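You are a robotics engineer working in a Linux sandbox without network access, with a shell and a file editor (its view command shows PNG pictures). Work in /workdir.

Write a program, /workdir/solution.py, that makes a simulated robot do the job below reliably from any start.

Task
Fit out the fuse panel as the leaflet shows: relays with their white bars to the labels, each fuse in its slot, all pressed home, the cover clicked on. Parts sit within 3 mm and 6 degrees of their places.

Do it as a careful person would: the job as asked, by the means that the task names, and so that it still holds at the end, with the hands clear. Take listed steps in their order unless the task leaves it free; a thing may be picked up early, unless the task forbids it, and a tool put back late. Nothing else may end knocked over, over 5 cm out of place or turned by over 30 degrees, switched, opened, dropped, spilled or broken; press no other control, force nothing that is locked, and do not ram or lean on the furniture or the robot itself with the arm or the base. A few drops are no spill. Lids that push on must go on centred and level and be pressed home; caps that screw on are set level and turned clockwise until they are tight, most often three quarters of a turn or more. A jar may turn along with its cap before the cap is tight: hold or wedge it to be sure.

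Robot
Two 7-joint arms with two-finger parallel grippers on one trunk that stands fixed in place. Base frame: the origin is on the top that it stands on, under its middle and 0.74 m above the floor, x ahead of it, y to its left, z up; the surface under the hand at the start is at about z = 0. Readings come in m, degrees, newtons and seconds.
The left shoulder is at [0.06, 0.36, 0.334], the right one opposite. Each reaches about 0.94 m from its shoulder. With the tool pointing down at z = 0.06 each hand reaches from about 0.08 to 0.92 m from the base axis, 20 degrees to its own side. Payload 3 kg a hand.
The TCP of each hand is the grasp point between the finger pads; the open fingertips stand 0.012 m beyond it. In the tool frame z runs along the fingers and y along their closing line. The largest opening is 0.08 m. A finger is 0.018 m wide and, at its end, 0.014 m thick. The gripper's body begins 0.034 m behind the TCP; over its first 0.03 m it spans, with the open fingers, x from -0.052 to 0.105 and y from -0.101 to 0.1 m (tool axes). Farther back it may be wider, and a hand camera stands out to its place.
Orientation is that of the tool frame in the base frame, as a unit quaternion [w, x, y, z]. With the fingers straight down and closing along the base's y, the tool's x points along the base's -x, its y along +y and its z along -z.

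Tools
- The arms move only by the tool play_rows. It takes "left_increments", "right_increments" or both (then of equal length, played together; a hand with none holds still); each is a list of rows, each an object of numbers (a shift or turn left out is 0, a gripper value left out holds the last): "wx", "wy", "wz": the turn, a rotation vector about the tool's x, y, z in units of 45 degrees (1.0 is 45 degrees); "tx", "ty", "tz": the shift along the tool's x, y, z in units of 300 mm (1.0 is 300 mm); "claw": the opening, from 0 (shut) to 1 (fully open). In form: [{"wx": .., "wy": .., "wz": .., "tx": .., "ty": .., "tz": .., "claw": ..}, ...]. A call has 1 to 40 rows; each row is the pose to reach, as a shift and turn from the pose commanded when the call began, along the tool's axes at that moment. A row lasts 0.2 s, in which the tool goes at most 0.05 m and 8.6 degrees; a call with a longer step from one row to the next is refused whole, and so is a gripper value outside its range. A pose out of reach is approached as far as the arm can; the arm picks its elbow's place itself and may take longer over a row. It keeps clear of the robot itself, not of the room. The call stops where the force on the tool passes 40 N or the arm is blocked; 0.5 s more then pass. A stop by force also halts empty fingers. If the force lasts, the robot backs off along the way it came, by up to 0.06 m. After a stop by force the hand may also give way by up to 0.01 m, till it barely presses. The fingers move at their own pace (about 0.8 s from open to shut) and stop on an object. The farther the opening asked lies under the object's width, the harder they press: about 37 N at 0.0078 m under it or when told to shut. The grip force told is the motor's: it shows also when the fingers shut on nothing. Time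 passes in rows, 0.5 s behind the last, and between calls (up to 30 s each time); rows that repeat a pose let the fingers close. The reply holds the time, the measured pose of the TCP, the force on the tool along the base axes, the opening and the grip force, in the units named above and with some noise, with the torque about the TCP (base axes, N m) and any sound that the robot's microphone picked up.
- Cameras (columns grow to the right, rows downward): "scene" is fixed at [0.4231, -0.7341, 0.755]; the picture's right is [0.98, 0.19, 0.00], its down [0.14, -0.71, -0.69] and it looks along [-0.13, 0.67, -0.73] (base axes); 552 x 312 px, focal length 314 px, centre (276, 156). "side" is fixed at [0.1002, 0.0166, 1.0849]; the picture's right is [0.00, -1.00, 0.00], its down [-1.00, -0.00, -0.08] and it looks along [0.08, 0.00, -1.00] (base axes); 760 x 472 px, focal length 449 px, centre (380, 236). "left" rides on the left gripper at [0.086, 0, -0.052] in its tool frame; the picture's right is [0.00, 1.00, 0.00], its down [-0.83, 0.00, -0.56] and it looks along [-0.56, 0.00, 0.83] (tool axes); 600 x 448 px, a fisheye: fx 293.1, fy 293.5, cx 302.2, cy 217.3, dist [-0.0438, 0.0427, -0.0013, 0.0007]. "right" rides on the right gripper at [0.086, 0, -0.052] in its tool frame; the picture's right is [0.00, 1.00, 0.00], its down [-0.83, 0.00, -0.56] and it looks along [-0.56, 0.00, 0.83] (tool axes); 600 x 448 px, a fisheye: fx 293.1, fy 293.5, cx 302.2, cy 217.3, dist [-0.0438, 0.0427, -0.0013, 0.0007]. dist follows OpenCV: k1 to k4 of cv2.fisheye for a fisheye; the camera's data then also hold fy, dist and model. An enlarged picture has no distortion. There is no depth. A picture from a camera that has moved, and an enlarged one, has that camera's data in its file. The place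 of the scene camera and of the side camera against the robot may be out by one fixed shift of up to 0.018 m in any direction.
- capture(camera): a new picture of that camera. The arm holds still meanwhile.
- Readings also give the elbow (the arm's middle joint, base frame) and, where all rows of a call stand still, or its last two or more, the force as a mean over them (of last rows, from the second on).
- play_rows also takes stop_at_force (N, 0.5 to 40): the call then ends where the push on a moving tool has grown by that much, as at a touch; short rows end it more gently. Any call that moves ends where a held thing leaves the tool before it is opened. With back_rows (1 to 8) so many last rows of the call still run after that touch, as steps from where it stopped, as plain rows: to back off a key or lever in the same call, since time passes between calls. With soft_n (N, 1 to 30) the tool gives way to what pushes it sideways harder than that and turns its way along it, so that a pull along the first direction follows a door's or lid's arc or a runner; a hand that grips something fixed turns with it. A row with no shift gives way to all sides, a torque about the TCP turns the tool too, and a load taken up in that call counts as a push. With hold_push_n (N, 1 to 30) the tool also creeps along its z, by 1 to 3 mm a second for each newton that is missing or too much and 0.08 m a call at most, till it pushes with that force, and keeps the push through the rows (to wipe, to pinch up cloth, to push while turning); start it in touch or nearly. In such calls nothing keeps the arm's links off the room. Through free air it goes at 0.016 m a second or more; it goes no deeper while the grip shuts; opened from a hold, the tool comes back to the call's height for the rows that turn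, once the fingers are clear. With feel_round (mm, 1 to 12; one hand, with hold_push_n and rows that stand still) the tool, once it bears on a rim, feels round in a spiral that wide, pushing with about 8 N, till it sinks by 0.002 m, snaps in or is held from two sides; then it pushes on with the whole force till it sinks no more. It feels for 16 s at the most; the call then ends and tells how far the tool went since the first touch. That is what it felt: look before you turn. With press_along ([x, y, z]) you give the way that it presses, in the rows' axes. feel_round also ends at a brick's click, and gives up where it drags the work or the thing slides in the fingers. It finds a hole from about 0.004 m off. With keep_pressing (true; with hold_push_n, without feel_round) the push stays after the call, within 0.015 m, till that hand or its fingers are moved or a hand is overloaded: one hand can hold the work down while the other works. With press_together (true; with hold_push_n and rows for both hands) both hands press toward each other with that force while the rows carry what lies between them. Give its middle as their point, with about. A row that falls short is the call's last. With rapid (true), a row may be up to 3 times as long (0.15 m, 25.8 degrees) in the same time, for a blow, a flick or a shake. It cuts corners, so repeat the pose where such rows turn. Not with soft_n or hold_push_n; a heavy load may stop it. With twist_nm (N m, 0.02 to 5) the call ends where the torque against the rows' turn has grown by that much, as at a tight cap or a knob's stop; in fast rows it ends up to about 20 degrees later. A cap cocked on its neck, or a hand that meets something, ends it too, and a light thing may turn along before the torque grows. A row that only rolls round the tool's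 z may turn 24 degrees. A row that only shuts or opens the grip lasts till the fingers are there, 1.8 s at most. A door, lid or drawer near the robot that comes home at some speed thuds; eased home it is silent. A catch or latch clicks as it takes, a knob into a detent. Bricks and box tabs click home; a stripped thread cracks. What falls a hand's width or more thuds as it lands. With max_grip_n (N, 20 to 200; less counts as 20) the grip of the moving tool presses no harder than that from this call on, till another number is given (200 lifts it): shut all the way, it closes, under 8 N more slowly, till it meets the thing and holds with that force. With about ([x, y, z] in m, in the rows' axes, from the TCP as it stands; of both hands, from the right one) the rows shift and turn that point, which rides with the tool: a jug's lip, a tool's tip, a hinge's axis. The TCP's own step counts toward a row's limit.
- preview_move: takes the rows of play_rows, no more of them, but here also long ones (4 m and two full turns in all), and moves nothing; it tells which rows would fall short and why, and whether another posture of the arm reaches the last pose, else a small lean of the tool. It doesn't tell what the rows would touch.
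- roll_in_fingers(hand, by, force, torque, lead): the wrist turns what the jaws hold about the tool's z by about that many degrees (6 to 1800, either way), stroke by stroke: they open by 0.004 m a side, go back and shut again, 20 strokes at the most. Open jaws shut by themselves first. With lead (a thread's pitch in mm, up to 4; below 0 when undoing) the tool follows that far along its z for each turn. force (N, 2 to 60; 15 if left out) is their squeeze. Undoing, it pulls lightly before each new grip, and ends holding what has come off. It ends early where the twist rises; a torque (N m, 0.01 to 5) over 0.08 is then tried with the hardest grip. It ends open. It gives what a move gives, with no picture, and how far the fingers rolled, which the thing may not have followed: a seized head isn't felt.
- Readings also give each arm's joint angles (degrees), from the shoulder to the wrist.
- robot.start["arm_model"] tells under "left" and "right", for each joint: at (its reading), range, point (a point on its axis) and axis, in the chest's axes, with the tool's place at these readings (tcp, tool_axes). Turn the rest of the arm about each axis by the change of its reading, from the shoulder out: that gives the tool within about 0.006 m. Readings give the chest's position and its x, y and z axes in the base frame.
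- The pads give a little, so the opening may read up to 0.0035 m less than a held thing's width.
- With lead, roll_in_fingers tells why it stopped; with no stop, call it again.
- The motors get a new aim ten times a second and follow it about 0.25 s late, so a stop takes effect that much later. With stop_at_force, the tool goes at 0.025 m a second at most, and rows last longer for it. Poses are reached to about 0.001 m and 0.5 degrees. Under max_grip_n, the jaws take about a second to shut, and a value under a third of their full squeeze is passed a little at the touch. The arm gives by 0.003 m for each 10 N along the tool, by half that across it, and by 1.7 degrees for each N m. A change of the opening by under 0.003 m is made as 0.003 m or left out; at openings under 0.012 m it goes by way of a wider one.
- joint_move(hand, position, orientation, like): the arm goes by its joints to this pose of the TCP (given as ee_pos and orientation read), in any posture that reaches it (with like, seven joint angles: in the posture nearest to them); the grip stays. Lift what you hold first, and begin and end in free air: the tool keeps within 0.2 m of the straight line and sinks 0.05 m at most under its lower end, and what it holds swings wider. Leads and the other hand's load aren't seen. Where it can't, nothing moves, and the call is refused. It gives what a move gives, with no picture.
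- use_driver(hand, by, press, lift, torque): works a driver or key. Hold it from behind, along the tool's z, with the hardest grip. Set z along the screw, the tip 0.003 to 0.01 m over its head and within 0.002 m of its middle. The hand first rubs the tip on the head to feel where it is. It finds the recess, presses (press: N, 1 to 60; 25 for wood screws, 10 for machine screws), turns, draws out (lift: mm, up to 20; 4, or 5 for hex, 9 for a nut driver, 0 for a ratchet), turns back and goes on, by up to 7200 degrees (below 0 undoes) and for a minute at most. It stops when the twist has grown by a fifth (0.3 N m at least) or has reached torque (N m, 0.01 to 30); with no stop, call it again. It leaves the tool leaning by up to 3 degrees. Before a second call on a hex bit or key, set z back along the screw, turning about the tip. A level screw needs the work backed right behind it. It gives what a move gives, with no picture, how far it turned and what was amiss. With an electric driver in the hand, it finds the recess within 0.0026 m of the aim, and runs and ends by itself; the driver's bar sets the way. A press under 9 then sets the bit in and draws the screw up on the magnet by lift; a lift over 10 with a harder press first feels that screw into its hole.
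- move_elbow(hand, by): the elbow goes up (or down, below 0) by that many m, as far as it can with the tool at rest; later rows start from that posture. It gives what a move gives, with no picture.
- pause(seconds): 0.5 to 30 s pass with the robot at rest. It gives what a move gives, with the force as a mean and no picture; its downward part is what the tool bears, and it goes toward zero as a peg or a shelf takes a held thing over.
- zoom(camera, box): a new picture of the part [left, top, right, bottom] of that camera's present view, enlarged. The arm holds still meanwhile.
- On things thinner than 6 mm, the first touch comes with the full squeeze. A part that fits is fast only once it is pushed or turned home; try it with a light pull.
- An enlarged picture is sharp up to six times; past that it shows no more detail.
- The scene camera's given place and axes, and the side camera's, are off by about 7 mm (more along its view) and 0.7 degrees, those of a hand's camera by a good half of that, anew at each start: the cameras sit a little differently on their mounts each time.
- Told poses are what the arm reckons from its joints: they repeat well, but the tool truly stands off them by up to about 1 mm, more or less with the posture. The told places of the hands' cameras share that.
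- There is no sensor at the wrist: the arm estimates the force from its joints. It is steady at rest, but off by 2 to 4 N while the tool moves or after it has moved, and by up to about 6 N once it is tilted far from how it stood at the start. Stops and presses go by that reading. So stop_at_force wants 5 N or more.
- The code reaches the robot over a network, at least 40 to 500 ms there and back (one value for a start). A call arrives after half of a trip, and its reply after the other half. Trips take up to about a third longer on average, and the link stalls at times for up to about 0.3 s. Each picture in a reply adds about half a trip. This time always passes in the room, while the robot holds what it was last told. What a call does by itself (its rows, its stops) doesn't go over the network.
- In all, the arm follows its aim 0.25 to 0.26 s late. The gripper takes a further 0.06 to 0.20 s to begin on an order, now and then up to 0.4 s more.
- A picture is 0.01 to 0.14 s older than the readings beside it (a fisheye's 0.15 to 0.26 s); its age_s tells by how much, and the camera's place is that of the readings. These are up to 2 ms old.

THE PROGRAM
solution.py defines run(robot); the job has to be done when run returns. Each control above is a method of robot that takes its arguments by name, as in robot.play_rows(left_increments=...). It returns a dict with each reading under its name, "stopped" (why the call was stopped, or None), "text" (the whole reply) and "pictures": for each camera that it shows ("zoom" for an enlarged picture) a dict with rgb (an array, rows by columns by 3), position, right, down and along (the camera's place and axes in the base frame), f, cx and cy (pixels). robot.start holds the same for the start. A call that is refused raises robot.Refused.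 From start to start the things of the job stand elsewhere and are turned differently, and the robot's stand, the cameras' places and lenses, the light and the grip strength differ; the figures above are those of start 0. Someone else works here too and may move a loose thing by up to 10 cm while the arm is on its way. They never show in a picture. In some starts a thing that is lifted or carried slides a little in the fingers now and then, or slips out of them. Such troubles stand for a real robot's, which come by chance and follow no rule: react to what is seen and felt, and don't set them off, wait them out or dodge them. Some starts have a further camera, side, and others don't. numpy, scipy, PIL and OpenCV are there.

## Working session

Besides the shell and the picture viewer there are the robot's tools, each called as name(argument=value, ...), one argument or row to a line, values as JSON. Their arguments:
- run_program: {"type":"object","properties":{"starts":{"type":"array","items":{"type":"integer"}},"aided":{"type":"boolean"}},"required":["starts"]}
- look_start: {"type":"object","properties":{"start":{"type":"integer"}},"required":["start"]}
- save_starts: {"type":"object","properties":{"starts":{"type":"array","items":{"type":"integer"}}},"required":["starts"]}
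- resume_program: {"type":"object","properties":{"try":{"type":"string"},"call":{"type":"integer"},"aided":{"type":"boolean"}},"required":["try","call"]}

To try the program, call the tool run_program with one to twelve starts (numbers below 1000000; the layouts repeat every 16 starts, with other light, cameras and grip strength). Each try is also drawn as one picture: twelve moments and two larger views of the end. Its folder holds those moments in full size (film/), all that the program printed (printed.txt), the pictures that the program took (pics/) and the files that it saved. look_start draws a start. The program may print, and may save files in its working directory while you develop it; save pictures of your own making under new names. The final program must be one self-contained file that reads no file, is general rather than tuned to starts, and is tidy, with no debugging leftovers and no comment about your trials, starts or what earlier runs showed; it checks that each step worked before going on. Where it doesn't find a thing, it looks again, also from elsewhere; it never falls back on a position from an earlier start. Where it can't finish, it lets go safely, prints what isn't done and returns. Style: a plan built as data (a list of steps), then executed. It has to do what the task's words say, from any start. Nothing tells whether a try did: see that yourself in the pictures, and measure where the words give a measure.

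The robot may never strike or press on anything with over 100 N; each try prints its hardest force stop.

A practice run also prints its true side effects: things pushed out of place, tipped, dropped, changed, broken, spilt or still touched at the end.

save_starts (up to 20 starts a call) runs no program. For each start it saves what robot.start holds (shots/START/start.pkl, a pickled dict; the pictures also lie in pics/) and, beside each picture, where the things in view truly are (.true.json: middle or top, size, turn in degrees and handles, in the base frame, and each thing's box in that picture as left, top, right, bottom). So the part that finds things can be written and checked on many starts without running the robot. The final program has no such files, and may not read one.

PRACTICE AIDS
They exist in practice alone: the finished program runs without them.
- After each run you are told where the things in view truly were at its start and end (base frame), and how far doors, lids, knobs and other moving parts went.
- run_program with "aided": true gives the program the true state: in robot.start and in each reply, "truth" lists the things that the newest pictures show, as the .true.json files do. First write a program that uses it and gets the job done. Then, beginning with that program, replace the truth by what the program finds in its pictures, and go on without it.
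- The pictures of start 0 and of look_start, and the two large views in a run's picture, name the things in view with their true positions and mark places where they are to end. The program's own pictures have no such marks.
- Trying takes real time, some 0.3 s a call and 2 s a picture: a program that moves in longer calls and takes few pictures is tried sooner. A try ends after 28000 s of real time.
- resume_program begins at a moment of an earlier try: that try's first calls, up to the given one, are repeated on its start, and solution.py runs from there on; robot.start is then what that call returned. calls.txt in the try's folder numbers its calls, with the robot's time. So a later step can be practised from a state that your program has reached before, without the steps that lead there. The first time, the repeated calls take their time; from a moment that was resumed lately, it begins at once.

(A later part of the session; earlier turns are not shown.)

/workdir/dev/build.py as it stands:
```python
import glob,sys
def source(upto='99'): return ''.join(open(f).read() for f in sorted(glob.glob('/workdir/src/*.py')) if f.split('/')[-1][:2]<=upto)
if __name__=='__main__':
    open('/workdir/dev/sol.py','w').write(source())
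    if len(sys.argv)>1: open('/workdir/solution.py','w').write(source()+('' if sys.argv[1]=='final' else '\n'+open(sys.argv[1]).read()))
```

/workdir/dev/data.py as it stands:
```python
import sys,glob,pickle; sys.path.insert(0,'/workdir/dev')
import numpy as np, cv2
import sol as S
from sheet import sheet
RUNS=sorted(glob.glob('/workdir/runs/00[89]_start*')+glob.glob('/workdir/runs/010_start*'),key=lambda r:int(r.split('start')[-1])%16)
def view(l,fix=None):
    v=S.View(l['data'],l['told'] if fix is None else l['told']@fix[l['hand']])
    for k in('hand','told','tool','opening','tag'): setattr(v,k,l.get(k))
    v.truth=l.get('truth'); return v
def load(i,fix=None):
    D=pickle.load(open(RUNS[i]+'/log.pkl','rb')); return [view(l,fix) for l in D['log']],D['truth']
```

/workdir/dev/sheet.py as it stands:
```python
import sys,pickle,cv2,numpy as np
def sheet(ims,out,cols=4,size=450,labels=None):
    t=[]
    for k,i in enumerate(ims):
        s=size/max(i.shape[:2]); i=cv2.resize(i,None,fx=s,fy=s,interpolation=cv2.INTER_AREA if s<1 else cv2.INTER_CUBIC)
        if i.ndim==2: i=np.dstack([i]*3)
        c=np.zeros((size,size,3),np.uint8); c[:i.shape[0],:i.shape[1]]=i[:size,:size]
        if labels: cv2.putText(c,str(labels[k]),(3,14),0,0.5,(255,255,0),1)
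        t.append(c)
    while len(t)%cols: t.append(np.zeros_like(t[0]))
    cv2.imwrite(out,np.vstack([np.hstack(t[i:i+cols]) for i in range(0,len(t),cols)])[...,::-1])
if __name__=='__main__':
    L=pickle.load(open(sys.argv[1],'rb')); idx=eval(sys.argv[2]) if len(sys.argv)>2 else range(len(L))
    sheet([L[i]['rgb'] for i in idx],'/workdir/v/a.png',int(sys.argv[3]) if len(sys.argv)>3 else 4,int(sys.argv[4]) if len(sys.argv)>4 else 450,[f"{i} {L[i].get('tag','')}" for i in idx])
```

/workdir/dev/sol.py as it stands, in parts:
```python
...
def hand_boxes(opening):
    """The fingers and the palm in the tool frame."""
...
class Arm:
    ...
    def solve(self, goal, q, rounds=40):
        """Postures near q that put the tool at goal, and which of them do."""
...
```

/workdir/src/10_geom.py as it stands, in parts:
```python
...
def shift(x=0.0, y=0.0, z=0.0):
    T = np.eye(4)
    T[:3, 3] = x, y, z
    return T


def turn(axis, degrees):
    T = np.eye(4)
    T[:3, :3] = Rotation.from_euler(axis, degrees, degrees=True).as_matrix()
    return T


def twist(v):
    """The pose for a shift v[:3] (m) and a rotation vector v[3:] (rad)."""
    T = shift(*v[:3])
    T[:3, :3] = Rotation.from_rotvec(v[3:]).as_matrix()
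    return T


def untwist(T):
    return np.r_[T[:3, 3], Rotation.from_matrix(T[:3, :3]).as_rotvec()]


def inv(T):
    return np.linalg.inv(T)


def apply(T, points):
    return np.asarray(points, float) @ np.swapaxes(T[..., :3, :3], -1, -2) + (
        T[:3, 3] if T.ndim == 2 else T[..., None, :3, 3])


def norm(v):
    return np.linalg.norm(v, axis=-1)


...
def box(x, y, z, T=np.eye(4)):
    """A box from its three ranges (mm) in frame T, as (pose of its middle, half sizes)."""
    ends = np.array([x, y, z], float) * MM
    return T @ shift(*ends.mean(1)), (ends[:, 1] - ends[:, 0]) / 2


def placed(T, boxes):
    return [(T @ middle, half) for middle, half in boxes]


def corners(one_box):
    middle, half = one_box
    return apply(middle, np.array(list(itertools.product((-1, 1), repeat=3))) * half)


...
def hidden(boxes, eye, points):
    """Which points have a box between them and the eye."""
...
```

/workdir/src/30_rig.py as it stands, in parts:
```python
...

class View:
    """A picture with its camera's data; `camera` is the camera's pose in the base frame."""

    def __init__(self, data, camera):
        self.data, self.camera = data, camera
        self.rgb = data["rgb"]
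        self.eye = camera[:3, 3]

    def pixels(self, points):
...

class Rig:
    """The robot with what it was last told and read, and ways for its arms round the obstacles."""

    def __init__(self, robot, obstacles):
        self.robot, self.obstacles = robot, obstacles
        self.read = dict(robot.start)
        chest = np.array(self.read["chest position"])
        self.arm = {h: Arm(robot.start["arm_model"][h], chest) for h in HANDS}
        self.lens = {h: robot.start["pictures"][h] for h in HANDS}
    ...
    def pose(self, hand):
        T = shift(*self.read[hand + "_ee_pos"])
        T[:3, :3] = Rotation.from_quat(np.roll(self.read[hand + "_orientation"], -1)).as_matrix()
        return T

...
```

View /workdir/v/a.png

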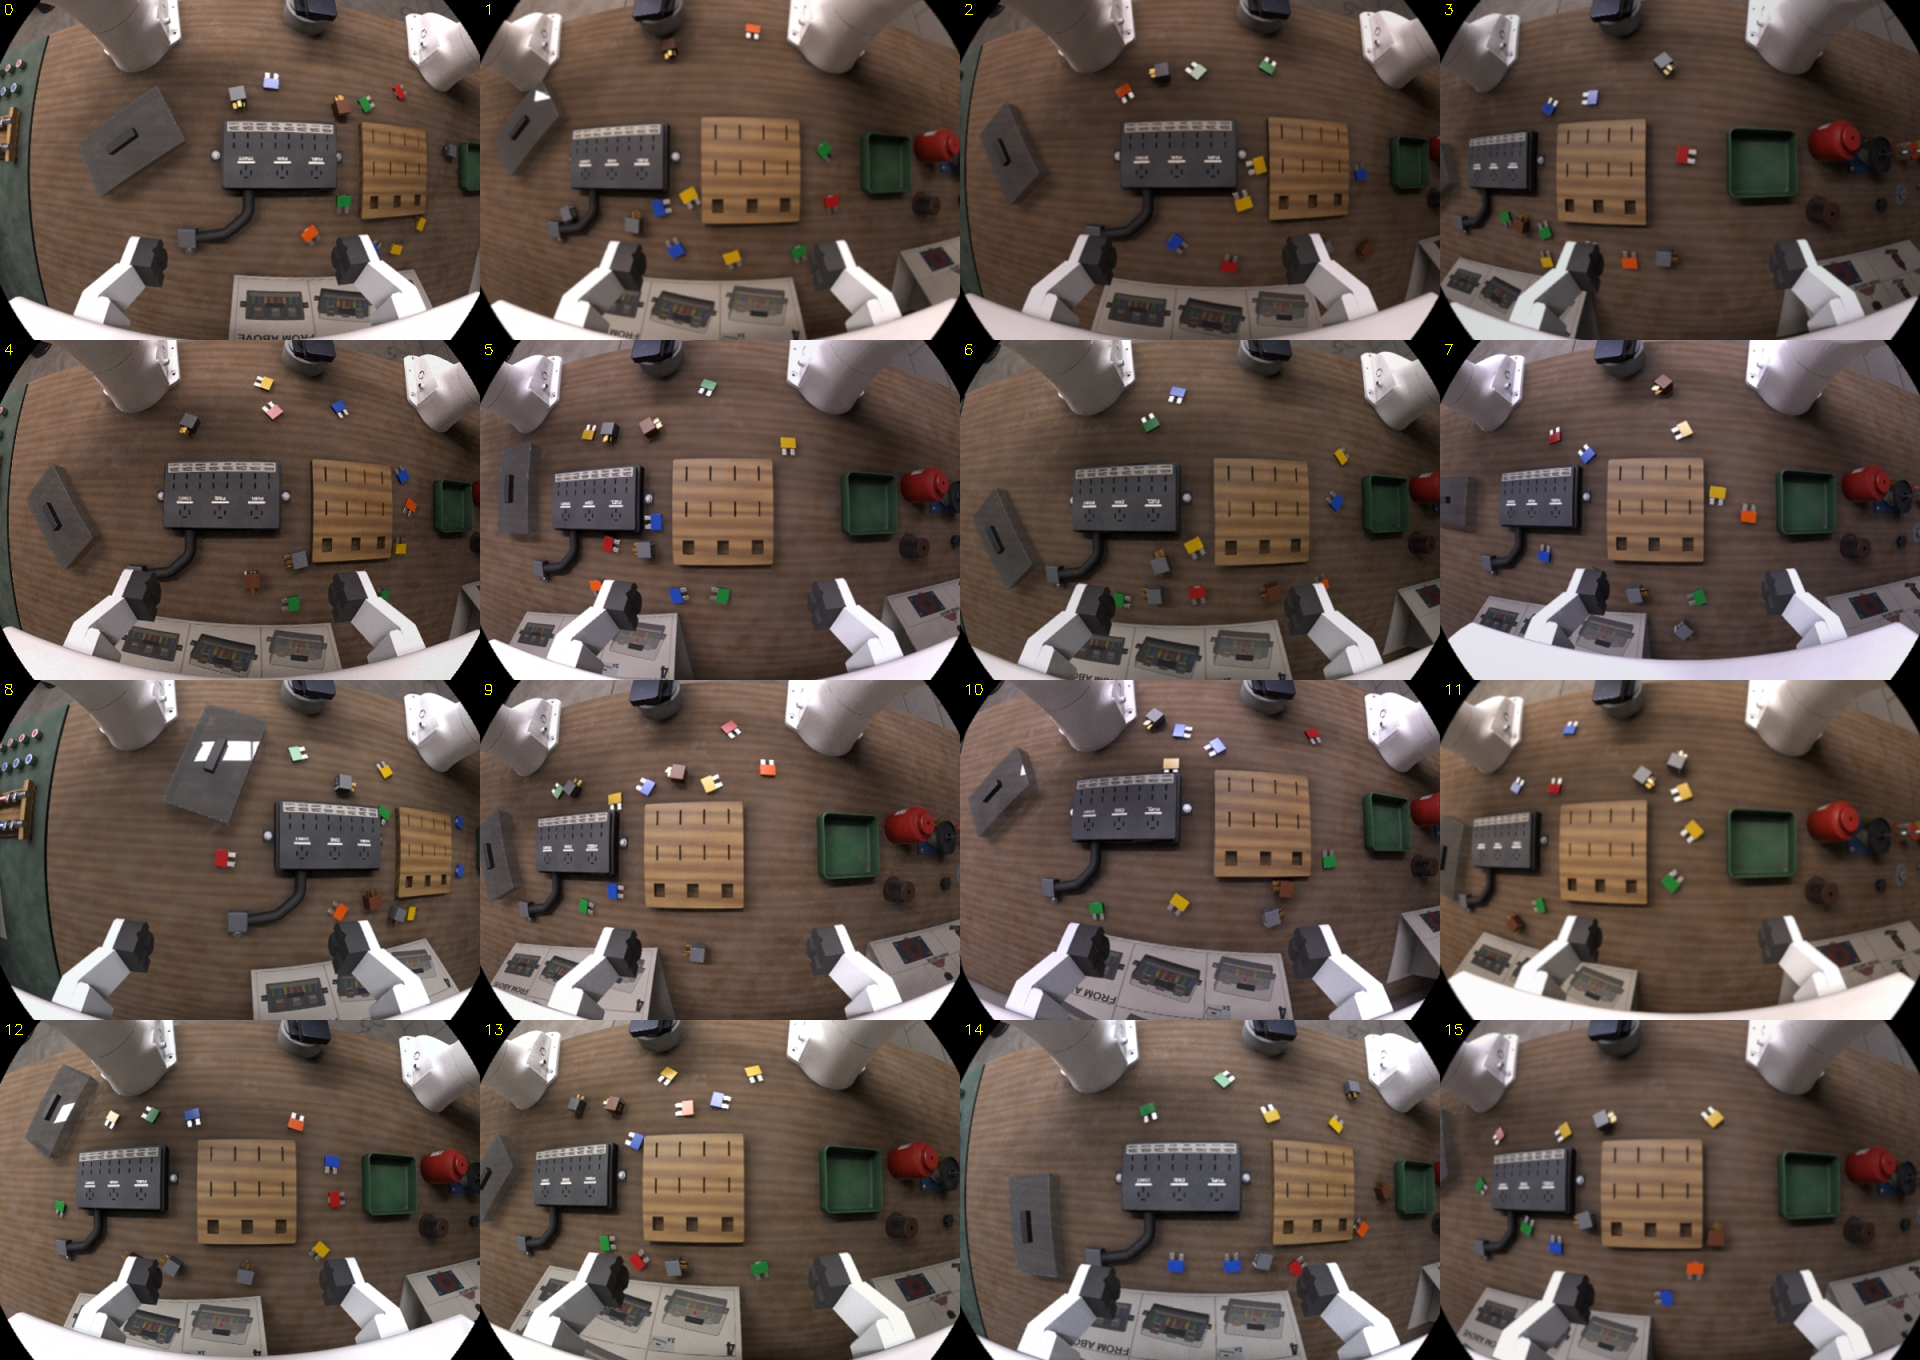

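```bash
cd /workdir && mv src/30_rig.py src/40_rig.py && python3 - <<'E'
s=open('/workdir/src/40_rig.py').read()
i=s.index('class View:'); j=s.index('class Rig:')
view=s[i:j]
open('/workdir/src/40_rig.py','w').write(s[:i]+s[j:])
open('/workdir/dev/view_old.txt','w').write(view)
E
cat > src/30_see.py <<'E'
# ---------------------------------------------------------------- fitting shapes to pictures

class View:
    """A picture from a hand's camera; `camera` is the camera's pose in the base frame."""

    def __init__(self, data, camera):
        self.data, self.camera, self.rgb = data, camera, data["rgb"]

    @property
    def eye(self):
        return self.camera[:3, 3]

    def pixels(self, points):
        c, d = (np.asarray(points) - self.eye) @ self.camera[:3, :3], self.data
        if "dist" in d:
            off = np.hypot(c[..., 0], c[..., 1]) + 1e-12
            angle = np.arctan2(off, c[..., 2])
            scale = angle * np.polyval([*d["dist"][::-1], 1], angle ** 2) / off
        else:
            scale = 1 / np.maximum(c[..., 2], 1e-3)
        return c[..., :2] * scale[..., None] * [d["f"], d.get("fy", d["f"])] + [d["cx"] - 0.5, d["cy"] - 0.5]

    def shows(self, pixels, border=2):
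        return ((pixels >= border) & (pixels < np.array(self.rgb.shape[1::-1]) - 1 - border)).all(-1)

    def scale(self, point):
        """Pixels to a metre at that point."""
        return self.data["f"] / norm(point - self.eye)

    def slopes(self, blur):
        """How the logarithm of each colour changes to the right and downward."""
        image = np.log(cv2.GaussianBlur(self.rgb.astype(np.float32), (0, 0), blur) + 25)
        return [cv2.Sobel(image, cv2.CV_32F, dx, 1 - dx, scale=blur / 8) for dx in (1, 0)]


def sample(image, pixels):
    """The image's values between its pixels."""
    flat = pixels.reshape(-1, 2).astype(np.float32)
    rows = np.resize(flat, (len(flat) // 1000 + 1, 1000, 2))
    values = cv2.remap(image, rows, None, cv2.INTER_LINEAR, borderMode=cv2.BORDER_REPLICATE)
    return values.reshape(-1, *image.shape[2:])[:len(flat)].reshape(*pixels.shape[:-1], *image.shape[2:])


class Shape:
    """A thing as boxes, with points along their edges and round the marks on their upper faces.

    A solid is (box, radius of its edges); a mark is (flat box, +1 if light or -1 if dark).
    """

    def __init__(self, solids, marks=(), step=2 * MM):
        self.boxes = [solid for solid, _ in solids]
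        rows = []
        for (middle, half), radius, sign in [(*s, 0) for s in solids] + [(m, 0, sign) for m, sign in marks]:
            axes = middle[:3, :3].T
            for (a, b, c), sb, sc in itertools.product(((0, 2, 1), (1, 2, 0), (2, 0, 1)), (1, -1), (1, -1)):
                if half[a] < 1 * MM or sign and sb < 0:
                    continue
                count = max(2, round(2 * half[a] / step))
                centre = middle[:3, 3] + axes[b] * sb * (half[b] - radius) + axes[c] * sc * (half[c] - radius)
                for share in (np.arange(count) + 0.5) / count * 2 - 1:
                    point = centre + axes[a] * share * (half[a] - radius - 0.4 * MM)
                    rows.append([point, axes[a], axes[b] * sb, axes[c] * sc, (radius, sign, 0)])
        self.points, self.along, self.face, self.other_face, extra = np.swapaxes(rows, 0, 1)
        self.radius, self.sign = extra[:, 0], extra[:, 1]

    def outline(self, view, T, blockers=()):
        """The edge points that show at pose T: places in the thing, pixels, normals and signs."""
        eye = apply(inv(T), view.eye)
        to_eye = eye - self.points
        a, b = (self.face * to_eye).sum(1), (self.other_face * to_eye).sum(1)
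        rim = self.face * np.abs(b)[:, None] + self.other_face * np.abs(a)[:, None]
        out = np.where(((a > 0) & (b > 0))[:, None], self.face + self.other_face, rim + 1e-12)
        out /= norm(out)[:, None]
        points = self.points + out * self.radius[:, None]
        keep = np.where(self.sign != 0, a, np.maximum(a, b)) > 0.02 * norm(to_eye)
        lifted = points + to_eye / norm(to_eye)[:, None] * (0.5 * MM + 1.5 * self.radius[:, None])
        keep &= ~hidden(grown(self.boxes, -0.05 * MM), eye, lifted + out * 0.45 * self.radius[:, None])
        keep &= ~hidden(blockers, view.eye, apply(T, lifted))
        points, along, outward = points[keep], self.along[keep], self.other_face[keep]
        pixels = view.pixels(apply(T, points))
        tangent = view.pixels(apply(T, points + along * MM)) - pixels
        normals = tangent[:, ::-1] * [1, -1] / (norm(tangent)[:, None] + 1e-9)
        normals *= np.sign(((view.pixels(apply(T, points + outward * MM)) - pixels) * normals).sum(1) + 1e-12)[:, None]
        seen = view.shows(pixels) & (norm(tangent) > 0.3 * view.scale(T[:3, 3]) * MM)
        return points[seen], pixels[seen], normals[seen], self.sign[keep][seen]


FAINT_EDGE = 0.035


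def search(view, shape, poses, shifts, blockers=(), keep=3):
    """The best of the poses, each tried with every shift, as a list of (share of edges found, pose)."""
    step = norm(shifts[1] - shifts[0]) * view.scale(poses[0][:3, 3])
    shrink = max(1, int(step / 2))
    dx, dy = view.slopes(max(1.3, step / 5))
    maps = []
    for angle in np.arange(12) * np.pi / 12:
        across = norm(dx * np.float32(np.cos(angle)) + dy * np.float32(np.sin(angle)))
        along = norm(dy * np.float32(np.cos(angle)) - dx * np.float32(np.sin(angle)))
        strength = np.maximum(across - 1.5 * along - FAINT_EDGE / 4, 0) / (across + FAINT_EDGE)
        strength = cv2.dilate(strength, np.ones((2 * int(step / 2) + 1,) * 2, np.uint8))
        maps.append(cv2.GaussianBlur(strength, (0, 0), max(0.6, step / 2))[::shrink, ::shrink])
    maps = np.pad(maps, ((0, 0), (1, 1), (1, 1)))
    found = []
    for T in poses:
        _, pixels, normals, _ = shape.outline(view, T, blockers)
        if len(pixels) < 12:
            continue
        layer = np.round(np.arctan2(normals[:, 1], normals[:, 0]) / np.pi * 12).astype(int) % 12
        moved = pixels + (view.pixels(T[:3, 3] + shifts) - view.pixels(T[:3, 3]))[:, None]
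        cells = np.clip(np.round(moved / shrink).astype(int) + 1, 0, np.array(maps.shape[:0:-1]) - 1)
        scores = maps[layer, cells[..., 1], cells[..., 0]].sum(1) / (len(pixels) + 8)
        found.append((scores.max(), shift(*shifts[scores.argmax()]) @ T))
    best = []
    for score, T in sorted(found, key=lambda pair: -pair[0]):
        if len(best) < keep and all(norm(untwist(inv(T) @ other) * [1, 1, 1, 0.02, 0.02, 0.02]) > 5 * MM
                                    for _, other in best):
            best.append((score, T))
    return best


def refine(view, shape, T, spread, reach, blockers=()):
    """Pull the shape's edges onto those of the picture, from up to `reach` (m) away.

    `spread` is how far the pose may be off along and about the thing's own axes (m, degrees).
    Gives the share of edges found and the pose.
    """
    spread = np.r_[spread[:3], np.radians(spread[3:])]
    scale = view.scale(T[:3, 3])
    dx, dy = view.slopes(max(1.2, 0.14 * MM * scale))
    finest = max(1.5, 0.25 * MM * scale)
    start, way, share = T, np.zeros(6), 0.0
    for width in np.geomspace(max(reach * scale, finest), finest, 7):
        points, pixels, normals, signs = shape.outline(view, T, blockers)
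        if len(points) < 12:
            return 0.0, T
        offsets = np.arange(-np.ceil(2 * width) - 1, np.ceil(2 * width) + 2)
        line = pixels[:, None] + normals[:, None] * offsets[:, None]
        gx, gy, n = sample(dx, line), sample(dy, line), normals[:, None, :, None]
        across, along = gx * n[:, :, 0] + gy * n[:, :, 1], gy * n[:, :, 0] - gx * n[:, :, 1]
        strength = np.where(signs[:, None] != 0, -signs[:, None] * across.sum(-1) / 3 ** 0.5, norm(across))
        before, middle, after = strength[:, :-2], strength[:, 1:-1], strength[:, 2:]
        clear = np.maximum(middle - 1.5 * norm(along)[:, 1:-1] - FAINT_EDGE / 4, 0) / (np.abs(middle) + FAINT_EDGE)
        merit = clear * (middle >= before) * (middle > after) * np.exp(-0.5 * (offsets[1:-1] / width) ** 2)
        at = (np.arange(len(points)), merit.argmax(1))
        bend = np.minimum(before[at] - 2 * middle[at] + after[at], -1e-9)
        wanted = (pixels * normals).sum(1) + offsets[1:-1][at[1]] + np.clip((before - after)[at] / bend / 2, -1, 1)
        weights = clear[at] * (merit[at] > 0)

        def misses(v):
            return (view.pixels(apply(start @ twist(v), points)) * normals).sum(1) - wanted

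        for _ in range(3):
            miss = misses(way)
            J = np.array([(misses(way + nudge) - miss) / 1e-5 for nudge in np.eye(6) * 1e-5]).T
            trust = weights / (1 + (miss / (0.5 * width)) ** 2) ** 2 / (1.5 * finest) ** 2
            way = way - np.linalg.solve(J.T @ (trust[:, None] * J) + np.diag(spread ** -2.0),
                                        J.T @ (trust * miss) + way / spread ** 2)
        T = start @ twist(way)
        share = (np.minimum(weights / 0.4, 1) * (np.abs(misses(way)) < 1.5 * finest)).sum() / (len(points) + 4)
    return share, T


def grid(reach, step, first=(1, 0, 0), second=(0, 1, 0)):
    """Shifts on a square grid along two directions."""
    steps = np.arange(-round(reach / step), round(reach / step) + 1) * step
    return (steps[:, None, None] * first + steps[None, :, None] * second).reshape(-1, 3)


def match(view, shape, poses, shifts, spread, blockers=()):
    """Search, then refine: the share of edges found and the pose of the best fit."""
    reach = 1.2 * norm(shifts[1] - shifts[0])
    fits = [refine(view, shape, T, spread, reach, blockers) for _, T in search(view, shape, poses, shifts, blockers)]
    return max(fits, key=lambda pair: pair[0], default=(0.0, poses[0]))


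E
python3 - <<'E'
s=open('/workdir/src/10_geom.py').read()
s=s.replace('''def corners(one_box):''','''def grown(boxes, margin):
    return [(middle, half + margin) for middle, half in boxes]


def corners(one_box):''')
open('/workdir/src/10_geom.py','w').write(s)
E
cat > src/35_things.py <<'E'
# ---------------------------------------------------------------- the things of the job

PANEL_TOP = 33 * MM
FUSE_SLOTS = [shift(-22 * MM, (80.5 - 23 * k) * MM) for k in range(8)]
RELAY_SLOTS = [shift(31 * MM, (60 - 60 * k) * MM) for k in range(3)]


def flat(x, y, T=np.eye(4)):
    return box(x, y, (0, 0), T)


PANEL = Shape(
    [(box((-56, 56), (-98, 98), (-8, 0)), 1 * MM)],
    [(flat((x - 4.9, x + 4.9), (-1.3, 1.3), slot), -1) for slot in FUSE_SLOTS for x in (-8.1, 8.1)]
    + [(flat((x - 4, x + 4), (y - 1.3, y + 1.3), slot), -1) for slot in RELAY_SLOTS
       for x, y in ((-8.4, 0), (0, 8.4), (0, -8.4))]
    + [(flat((6.7, 9.3), (-4, 4), slot), -1) for slot in RELAY_SLOTS]
    + [(flat((-19.2, -16), (-14, 14), slot), 1) for slot in RELAY_SLOTS]
    + [(flat((-54.3, -38.3), (-92, 92)), 1)], 4 * MM)


E
python3 dev/build.py && cat >> dev/data.py <<'E'
def draw(v,shape,T,blockers=(),col=(0,255,0),up=1,im=None):
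    if im is None: im=cv2.resize(v.rgb,None,fx=up,fy=up,interpolation=cv2.INTER_CUBIC)
    for p in shape.outline(v,T,blockers)[1]:
        q=((p+0.5)*up-0.5)*16; cv2.circle(im,(int(round(q[0])),int(round(q[1]))),20,col,-1,cv2.LINE_AA,4)
    return im
def holder_of(T):
    return np.array([t for t in T if 'holder' in t['name']][0]['centre'])
E
cat > dev/t_panel.py <<'E'
from data import *
import time
from scipy.optimize import least_squares
MM=0.001
ims=[];OBS={}
for i in range(16):
    V,T=load(i); P=holder_of(T)+[-0.025,-0.249,0]; P[2]=0.033; out=[];t0=time.time()
    for v in V:
        if v.tag!='panel': continue
        sc,X=S.match(v,S.PANEL,[S.shift(*P)@S.turn('z',a) for a in(-2,0,2)],S.grid(0.014,0.002),[8*MM]*3+[2]*3,S.placed(v.tool,S.grown(S.hand_boxes(v.opening),2*MM)))
        OBS.setdefault(i,[]).append((v.hand,v.told,S.inv(v.told)@X,sc,v.tool)); out.append(f'{sc:.2f}')
        if i==7: ims.append(draw(v,S.PANEL,X))
    print(i,' '.join(out),round(time.time()-t0,1))
pickle.dump(OBS,open('/workdir/dev/obs.pkl','wb'))
sheet(ims[:6],'/workdir/v/a.png',3,600)
E
cd dev && python3 t_panel.py
```

```text
0 0.83 0.87 0.83 0.88 0.88 0.83 0.82 0.85 0.84 0.85 0.92 0.84 3.4
1 0.77 0.77 0.80 0.81 0.89 0.81 0.49 0.84 0.80 0.84 0.91 0.81 3.5
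2 0.81 0.87 0.84 0.86 0.94 0.83 0.92 0.85 0.83 0.83 0.92 0.83 3.3
3 0.78 0.92 0.82 0.88 0.93 0.79 0.91 0.91 0.85 0.95 0.84 3.2
4 0.81 0.86 0.83 0.87 0.93 0.83 0.94 0.88 0.89 0.87 0.95 0.87 3.4
5 0.83 0.88 0.85 0.88 0.95 0.85 0.82 0.87 0.81 0.83 0.92 0.84 3.4
6 0.84 0.96 0.88 0.94 0.95 0.87 0.89 0.87 0.83 0.92 0.82 3.2
7 0.39 0.86 0.55 0.87 0.42 0.50 0.94 0.88 0.89 0.86 0.93 0.86 3.0
8 0.78 0.79 0.82 0.84 0.89 0.83 0.77 0.88 0.88 0.85 0.56 0.85 2.5
9 0.82 0.88 0.84 0.87 0.94 0.84 0.93 0.84 0.84 0.83 0.91 0.84 2.5
10 0.93 0.86 0.84 0.90 0.94 0.81 0.87 0.86 0.88 0.38 0.42 2.2
11 0.77 0.86 0.80 0.88 0.90 0.83 0.54 0.82 0.82 0.47 0.70 2.2
12 0.85 0.85 0.95 0.93 0.82 0.92 0.85 0.85 0.95 0.84 2.0
13 0.83 0.87 0.85 0.88 0.58 0.86 0.95 0.90 0.89 0.87 0.94 0.86 2.6
14 0.82 0.88 0.84 0.88 0.94 0.83 0.54 0.84 0.83 0.85 0.41 0.81 2.4
15 0.49 0.79 0.79 0.81 0.44 0.85 0.87 0.78 0.81 0.82 0.88 0.81 2.4
```

View /workdir/v/a.png

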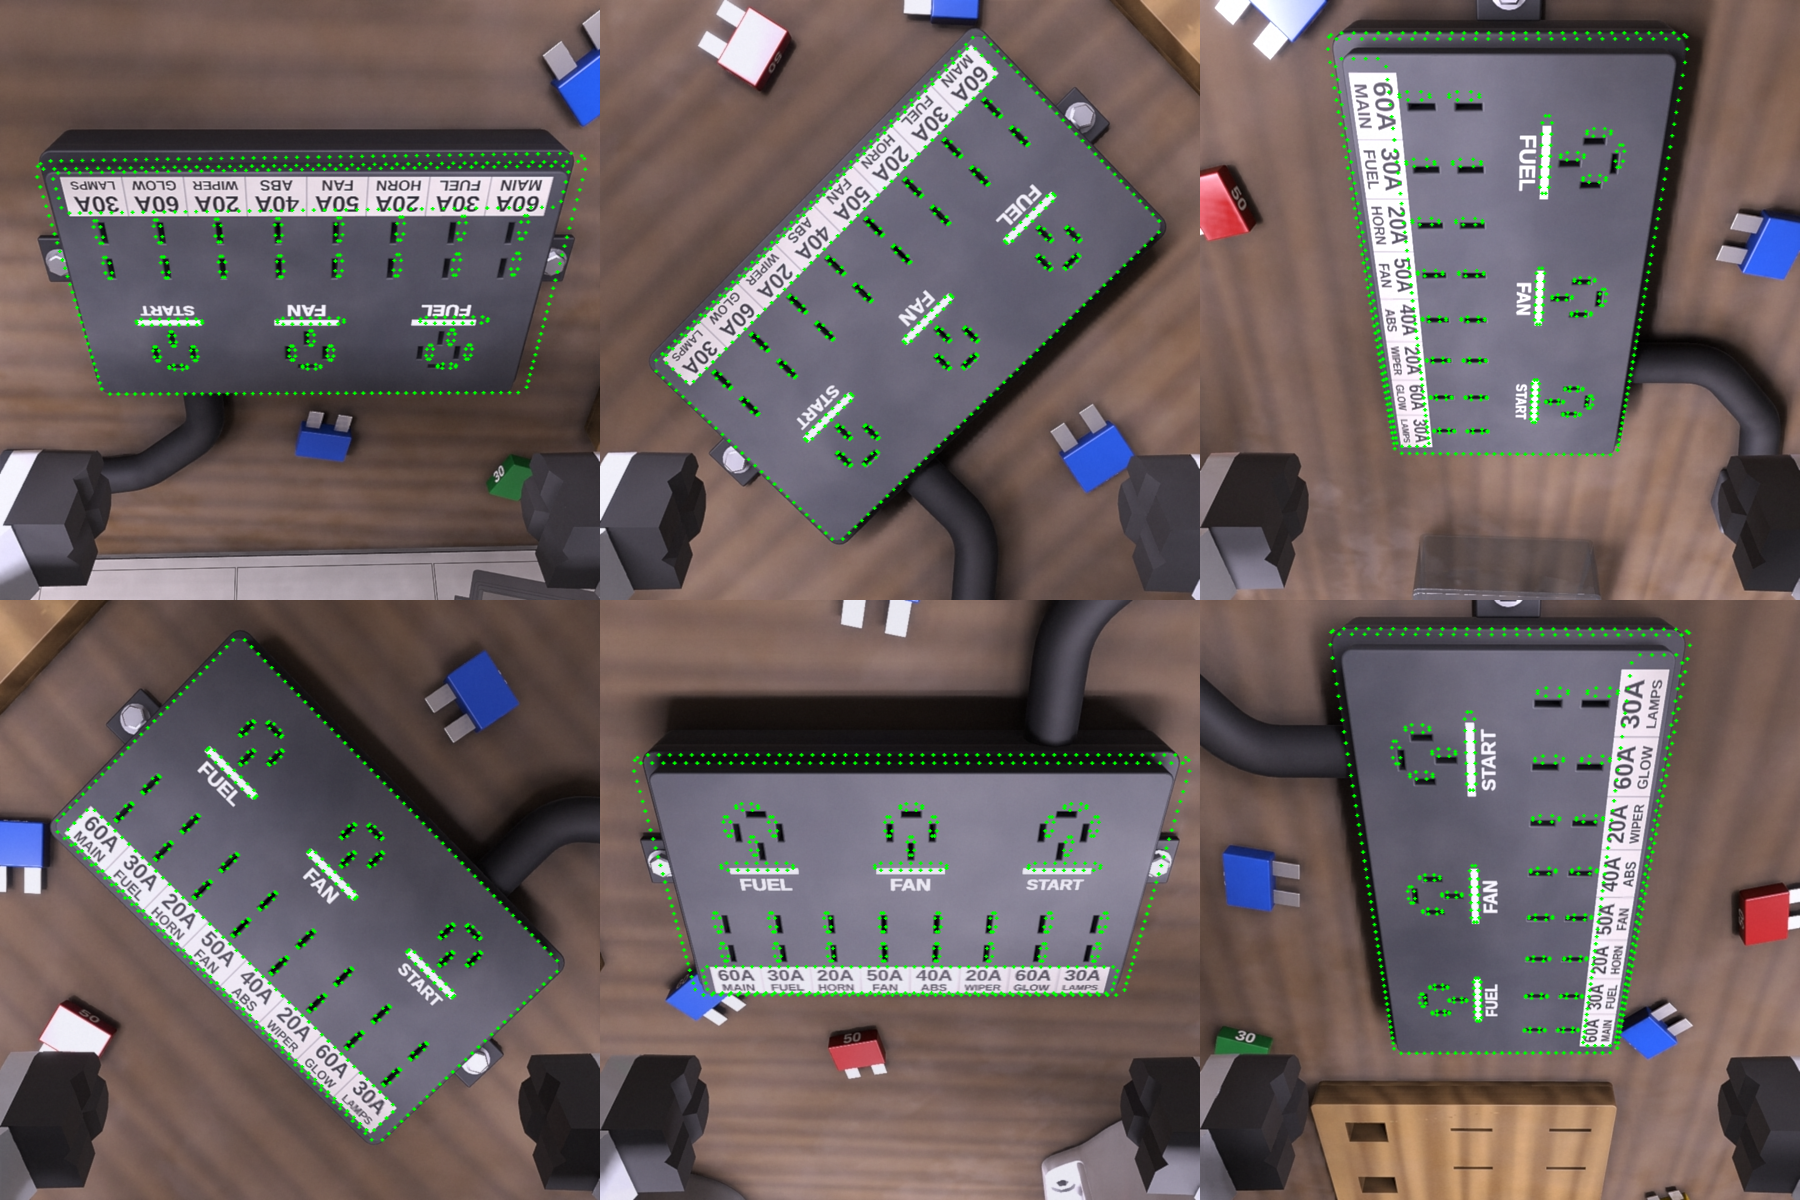

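```bash
cd /workdir && cat >> src/35_things.py <<'E'
def find_panel(view, T, doubt, blockers):
    """The panel's pose as this picture has it, within `doubt` (m) of T."""
    right, down, along = view.camera[:3, :3].T
    poses = [shift(*(along * depth)) @ T @ turn("z", yaw)
             for depth in np.linspace(-doubt, doubt, 7) for yaw in np.linspace(-1, 1, 5) * doubt / (6 * MM)]
    return match(view, PANEL, poses, grid(doubt, doubt / 8, right, down), [8 * MM] * 3 + [2] * 3, blockers)


E
python3 dev/build.py; cd dev; python3 - <<'E'
s=open('t_panel.py').read()
s=s.replace("S.match(v,S.PANEL,[S.shift(*P)@S.turn('z',a) for a in(-2,0,2)],S.grid(0.014,0.002),[8*MM]*3+[2]*3,","S.find_panel(v,S.shift(*P),0.014,")
open('t_panel.py','w').write(s)
E
python3 t_panel.py
cat > t_cal.py <<'E'
from data import *
from scipy.optimize import least_squares
OBS=pickle.load(open('/workdir/dev/obs.pkl','rb')); FIX={}
np.set_printoptions(precision=2,suppress=True,linewidth=200)
for i,O in OBS.items():
    O=[o for o in O if o[3]>0.7]
    def res(x):
        P=S.twist(x[:6]); F={'left':S.twist(x[6:12]),'right':S.twist(x[12:18])}
        return np.array([S.untwist(S.inv(P)@t@F[h]@o) for h,t,o,*_ in O])
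    r=least_squares(lambda x:np.r_[(res(x)/([0.0005]*3+[0.002]*3)).ravel(),x[6:18]/np.tile([0.004]*3+[0.008]*3,2)],np.r_[(O[0][1]@O[0][2])[:3,3],np.zeros(15)],x_scale=0.001)
    u=np.tile([1000]*3+[57.3]*3,3); x=r.x*u; e=res(r.x)*u[:6]
    print(i,len(O),'P',x[:6],'L',x[6:12],'R',x[12:],'res',e.std(0))
    FIX[i]=dict(left=S.twist(r.x[6:12]),right=S.twist(r.x[12:]),panel=S.twist(r.x[:6]))
    if i==4: print(e)
pickle.dump(FIX,open('/workdir/dev/fix.pkl','wb'))
E
python3 t_cal.py
```

```text
0 0.88 0.87 0.83 0.88 0.88 0.83 0.89 0.85 0.84 0.85 0.92 0.84 6.6
1 0.77 0.78 0.83 0.82 0.90 0.82 0.80 0.83 0.82 0.86 0.92 0.81 6.8
2 0.83 0.87 0.84 0.86 0.93 0.83 0.92 0.86 0.83 0.83 0.92 0.83 6.3
3 0.78 0.92 0.82 0.88 0.92 0.79 0.91 0.91 0.85 0.95 0.84 4.7
4 0.81 0.86 0.83 0.87 0.92 0.83 0.94 0.88 0.89 0.88 0.95 0.87 4.9
5 0.83 0.88 0.85 0.88 0.94 0.85 0.83 0.87 0.81 0.83 0.93 0.84 5.0
6 0.84 0.96 0.88 0.94 0.95 0.87 0.89 0.87 0.83 0.92 0.83 5.6
7 0.88 0.87 0.84 0.87 0.95 0.84 0.94 0.88 0.89 0.86 0.94 0.86 6.8
8 0.79 0.79 0.82 0.84 0.90 0.83 0.83 0.88 0.89 0.86 0.93 0.85 6.7
9 0.85 0.88 0.84 0.87 0.93 0.84 0.92 0.84 0.85 0.83 0.91 0.84 6.6
10 0.93 0.86 0.84 0.92 0.94 0.81 0.86 0.86 0.87 0.86 0.81 4.1
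11 0.77 0.86 0.80 0.87 0.90 0.86 0.87 0.82 0.82 0.91 0.79 4.4
12 0.86 0.85 0.95 0.93 0.82 0.92 0.85 0.86 0.95 0.87 4.2
13 0.83 0.87 0.85 0.88 0.93 0.86 0.95 0.90 0.89 0.87 0.94 0.86 5.2
14 0.82 0.88 0.84 0.88 0.94 0.83 0.85 0.84 0.85 0.85 0.88 0.83 5.8
15 0.78 0.77 0.82 0.84 0.87 0.81 0.87 0.81 0.84 0.83 0.88 0.83 6.4
0 12 P [310.08 -70.83  33.13  -0.21   0.3    0.05] L [-4.    2.48 -1.54  0.22  0.3   0.16] R [-3.86  0.78  1.7  -0.15 -0.12  0.06] res [0.52 0.32 0.4  0.24 0.23 0.17]
1 12 P [310.69 -69.95  33.7   -0.1    0.27  -0.14] L [-2.68 -1.16  0.1  -0.09 -0.32  0.23] R [-1.82 -2.93  6.21  0.19 -0.06 -0.33] res [0.59 0.48 0.46 0.15 0.33 0.09]
2 12 P [ 310.98 -169.4    33.08    0.01    0.19    0.28] L [-3.55 -5.09 -6.16  0.24  0.18 -0.09] R [ 1.6   1.1   2.25 -0.43  0.    0.21] res [0.5  0.25 0.22 0.19 0.28 0.06]
3 11 P [ 310.65 -269.37   35.41   -0.07    0.22   -0.42] L [-1.67 -0.23  0.62 -0.1  -0.03  0.61] R [ 0.69  0.65  2.82 -0.24 -0.41  0.71] res [0.58 0.51 0.36 0.19 0.18 0.12]
4 12 P [ 311.06 -169.46   33.94   -0.01    0.27    0.44] L [-0.91  2.15  1.11 -0.05  0.05 -0.41] R [-2.26  4.6   1.67  0.21 -0.09 -0.92] res [0.71 1.09 0.55 0.18 0.24 0.15]
[[-0.5   0.84  1.42 -0.23 -0.04 -0.15]
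 [ 0.37  0.88 -0.11  0.24  0.   -0.06]
 [-0.35  1.54 -0.06  0.09  0.12  0.1 ]
 [-0.81  0.7  -0.49  0.11  0.45 -0.14]
 [-0.85  1.22 -0.82 -0.24 -0.29  0.22]
 [-0.93  1.07  0.1   0.27  0.22  0.1 ]
 [ 0.79 -1.3   0.42 -0.25  0.04  0.03]
 [ 0.71 -0.91  0.08 -0.01 -0.06 -0.21]
 [ 0.44 -1.54  0.09  0.14 -0.1  -0.04]
 [-0.17 -0.48 -0.34  0.09  0.24 -0.2 ]
 [-0.07 -1.09  0.25 -0.06 -0.5   0.19]
 [ 1.37 -0.93 -0.54 -0.16 -0.07  0.16]]
5 12 P [ 310.81 -119.65   34.27   -0.05    0.18    0.16] L [-1.34  0.64  0.97  0.07 -0.14  0.33] R [ 3.37  0.21 -2.24  0.15 -0.33 -0.01] res [0.87 0.72 0.48 0.16 0.25 0.12]
6 11 P [ 309.53 -270.5    32.92   -0.11    0.15   -0.18] L [ 1.48 -3.21  4.45  0.18  0.16  0.33] R [ 1.57 -1.82  6.    0.14 -0.17  0.46] res [0.41 0.66 0.31 0.2  0.17 0.1 ]
7 12 P [ 310.32 -170.52   33.42   -0.01    0.21    0.01] L [-3.29  2.26 -9.51 -0.1   0.1  -0.14] R [ 0.54  2.26  6.8  -0.1  -0.35 -0.01] res [0.85 0.26 0.32 0.18 0.27 0.1 ]
8 12 P [310.17  30.1   33.58  -0.     0.24  -0.14] L [-2.91  3.9   2.61  0.18  0.05  0.4 ] R [-0.39  1.1   8.39 -0.03  0.16 -0.27] res [0.92 0.46 0.53 0.22 0.26 0.17]
9 12 P [ 309.83 -170.13   33.66    0.02    0.23    0.09] L [-1.07 -2.63  1.8   0.55  0.03  0.53] R [-1.59 -4.56  0.43 -0.12  0.53 -0.26] res [0.57 0.49 0.27 0.22 0.29 0.1 ]
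10 11 P [ 260.44 -269.69   34.29   -0.22    0.24   -0.1 ] L [-1.75 -0.04  0.   -0.47 -0.07  0.03] R [ 1.68 -0.52 10.78 -0.18 -0.07 -0.26] res [0.66 0.52 0.27 0.33 0.22 0.16]
11 11 P [ 310.34 -270.23   31.35   -0.02    0.02   -0.68] L [ 2.06 -1.91 -3.72 -0.07 -0.36  0.66] R [-1.17 -1.68 12.34  0.23 -0.75  0.99] res [0.75 0.7  0.44 0.19 0.21 0.11]
12 10 P [ 310.33 -369.42   32.02   -0.12    0.21    0.08] L [-3.41 -1.86  4.1  -0.07  0.13 -0.19] R [-0.03 -1.78 -2.63 -0.13  0.12 -0.19] res [1.01 0.61 0.39 0.13 0.22 0.05]
13 12 P [ 309.4  -170.11   32.84   -0.16    0.26    0.12] L [ 1.65  4.83 10.94 -0.15 -0.22  0.08] R [ 0.32 -3.73 -0.63  0.39 -0.45 -0.26] res [0.43 0.58 0.19 0.14 0.2  0.11]
14 12 P [ 310.09 -170.5    34.14   -0.24    0.39    0.02] L [-1.91  0.2   1.8   0.24  0.28  0.3 ] R [-4.03  0.18  9.13  0.23  0.23 -0.16] res [0.75 0.32 0.21 0.22 0.3  0.17]
15 12 P [ 310.91 -170.01   33.44   -0.03    0.07   -0.11] L [-0.09 -2.89 10.2   0.22  0.17  0.18] R [ 0.62 -0.97  0.93  0.33 -0.11 -0.17] res [0.36 0.41 0.33 0.3  0.21 0.12]
```

```bash
cd /workdir/dev && cat >> data.py <<'E'
def edge_offsets(v,shape,T,blockers=(),reach=0.0008):
    """model point, normal px, offset px, strength"""
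    pts,px,n,sg=shape.outline(v,T,blockers); sc=v.scale(T[:3,3]); dx,dy=v.slopes(max(1.2,0.14e-3*sc)); w=reach*sc
    o=np.arange(-np.ceil(w),np.ceil(w)+.01,0.1); line=px[:,None]+n[:,None]*o[:,None]
    a=S.sample(dx,line)*n[:,None,:1]+S.sample(dy,line)*n[:,None,1:]
    st=np.where(sg[:,None]!=0,-sg[:,None]*a.sum(-1)/3**.5,S.norm(a)); W=np.maximum(st-0.6*st.max(1,keepdims=True),0)+1e-12
    off=(W*o).sum(1)/W.sum(1)
    J=np.array([((v.pixels(S.apply(T,pts+e*1e-3))-px)*n).sum(1) for e in np.eye(3)]).T
    return pts,J,off,st.max(1),sg
E
cat > t_dim.py <<'E'
from data import *
OBS=pickle.load(open('/workdir/dev/obs.pkl','rb')); R=[]; acc=0
X,Y=np.meshgrid(np.arange(0.07,-0.07,-0.00015),np.arange(0.13,-0.13,-0.00015),indexing='ij'); n=0
for i in range(16):
    V,T=load(i)
    for v,o in zip([v for v in V if v.tag=='panel'],OBS[i]):
        P=o[1]@o[2]; pts,J,off,st,sg=edge_offsets(v,S.PANEL,P); R.append(np.c_[pts*1000,J,off,st,sg])
        if v.camera[2,2]<-0.99:
            acc=acc+S.sample(v.rgb,v.pixels(S.apply(P,np.dstack([X,Y,0*X])))).astype(float); n+=1
cv2.imwrite('/workdir/v/a.png',(acc/n)[...,::-1].astype(np.uint8))
R=np.vstack(R); R=R[R[:,7]>0.05]
def rep(name,m,ax):
    A=R[m][:,[3+ax,5]]; b=R[m][:,6]; w=np.ones(len(b))
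    for _ in range(5): x=np.linalg.lstsq(A*w[:,None],b*w,rcond=None)[0]; w=1/np.sqrt(1+((A@x-b)/0.3)**2)
    print(name,m.sum(),'inplane %.2f z %.2f'%tuple(x))
ax=np.abs(R[:,3])>np.abs(R[:,4]); near=lambda c,v:np.abs(R[:,c]-v)<0.15
for x in(-54.3,-38.3,11.8,15,-35,-25.2,-18.8,-9,18.6,26.6,27,35,37.7,40.3): rep(f'x={x}',near(0,x)&(R[:,8]!=0)&ax,0)
for y in(92,-92,81.8,79.2,12.8,10.2,-10.2,-12.8,-79.2,-81.8,74,46,14,-14,9.7,7.1,1.3,-1.3,-7.1,-9.7,69.7,67.1,-67.1,-69.7,4,-4): rep(f'y={y}',near(1,y)&(R[:,8]!=0)&~ax,1)
for s in(1,-1):
    rep(f'top x{s}',(R[:,8]==0)&(R[:,0]*s>55)&(R[:,2]>-1.1)&ax,0); rep(f'top y{s}',(R[:,8]==0)&(R[:,1]*s>97)&(R[:,2]>-1.1)&~ax,1)
E
python3 t_dim.py
```

```text
x=-54.3 8555 inplane -0.06 z 0.51
x=-38.3 8556 inplane 0.27 z 0.27
x=11.8 3906 inplane -0.17 z 0.16
x=15 3906 inplane 0.08 z 0.24
x=-35 2976 inplane -0.11 z -0.18
x=-25.2 2976 inplane -0.65 z -0.11
x=-18.8 2976 inplane 0.10 z -0.21
x=-9 2976 inplane -0.56 z -0.27
x=18.6 1116 inplane 0.01 z -0.24
x=26.6 1116 inplane -0.54 z -0.41
x=27 2232 inplane 0.05 z -0.24
x=35 2232 inplane -0.52 z -0.43
x=37.7 1116 inplane 0.06 z -0.46
x=40.3 1116 inplane -0.50 z -0.40
y=92 744 inplane -0.07 z 0.47
y=-92 744 inplane 0.03 z 0.56
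y=81.8 744 inplane -0.41 z -0.12
y=79.2 744 inplane 0.15 z -0.27
y=12.8 744 inplane -0.45 z -0.18
y=10.2 744 inplane 0.22 z -0.18
y=-10.2 744 inplane -0.40 z -0.21
y=-12.8 744 inplane 0.27 z -0.12
y=-79.2 744 inplane -0.28 z -0.23
y=-81.8 744 inplane 0.35 z 0.03
y=74 372 inplane 0.12 z 0.69
y=46 372 inplane -0.29 z 0.47
y=14 372 inplane 0.18 z 0.60
y=-14 372 inplane -0.22 z 0.60
y=9.7 372 inplane -0.42 z 0.11
y=7.1 372 inplane 0.19 z 0.09
y=1.3 372 inplane -0.40 z 0.04
y=-1.3 372 inplane 0.23 z 0.06
y=-7.1 372 inplane -0.38 z 0.08
y=-9.7 372 inplane 0.24 z 0.13
y=69.7 372 inplane -0.40 z 0.13
y=67.1 372 inplane 0.16 z -0.05
y=-67.1 372 inplane -0.32 z -0.04
y=-69.7 372 inplane 0.30 z 0.21
y=4 372 inplane -0.44 z 0.03
y=-4 372 inplane 0.23 z 0.03
top x1 9103 inplane 0.00 z -0.03
top y1 5201 inplane -0.06 z 0.14
top x-1 9106 inplane 0.54 z -0.34
top y-1 5201 inplane 0.03 z 0.15
```

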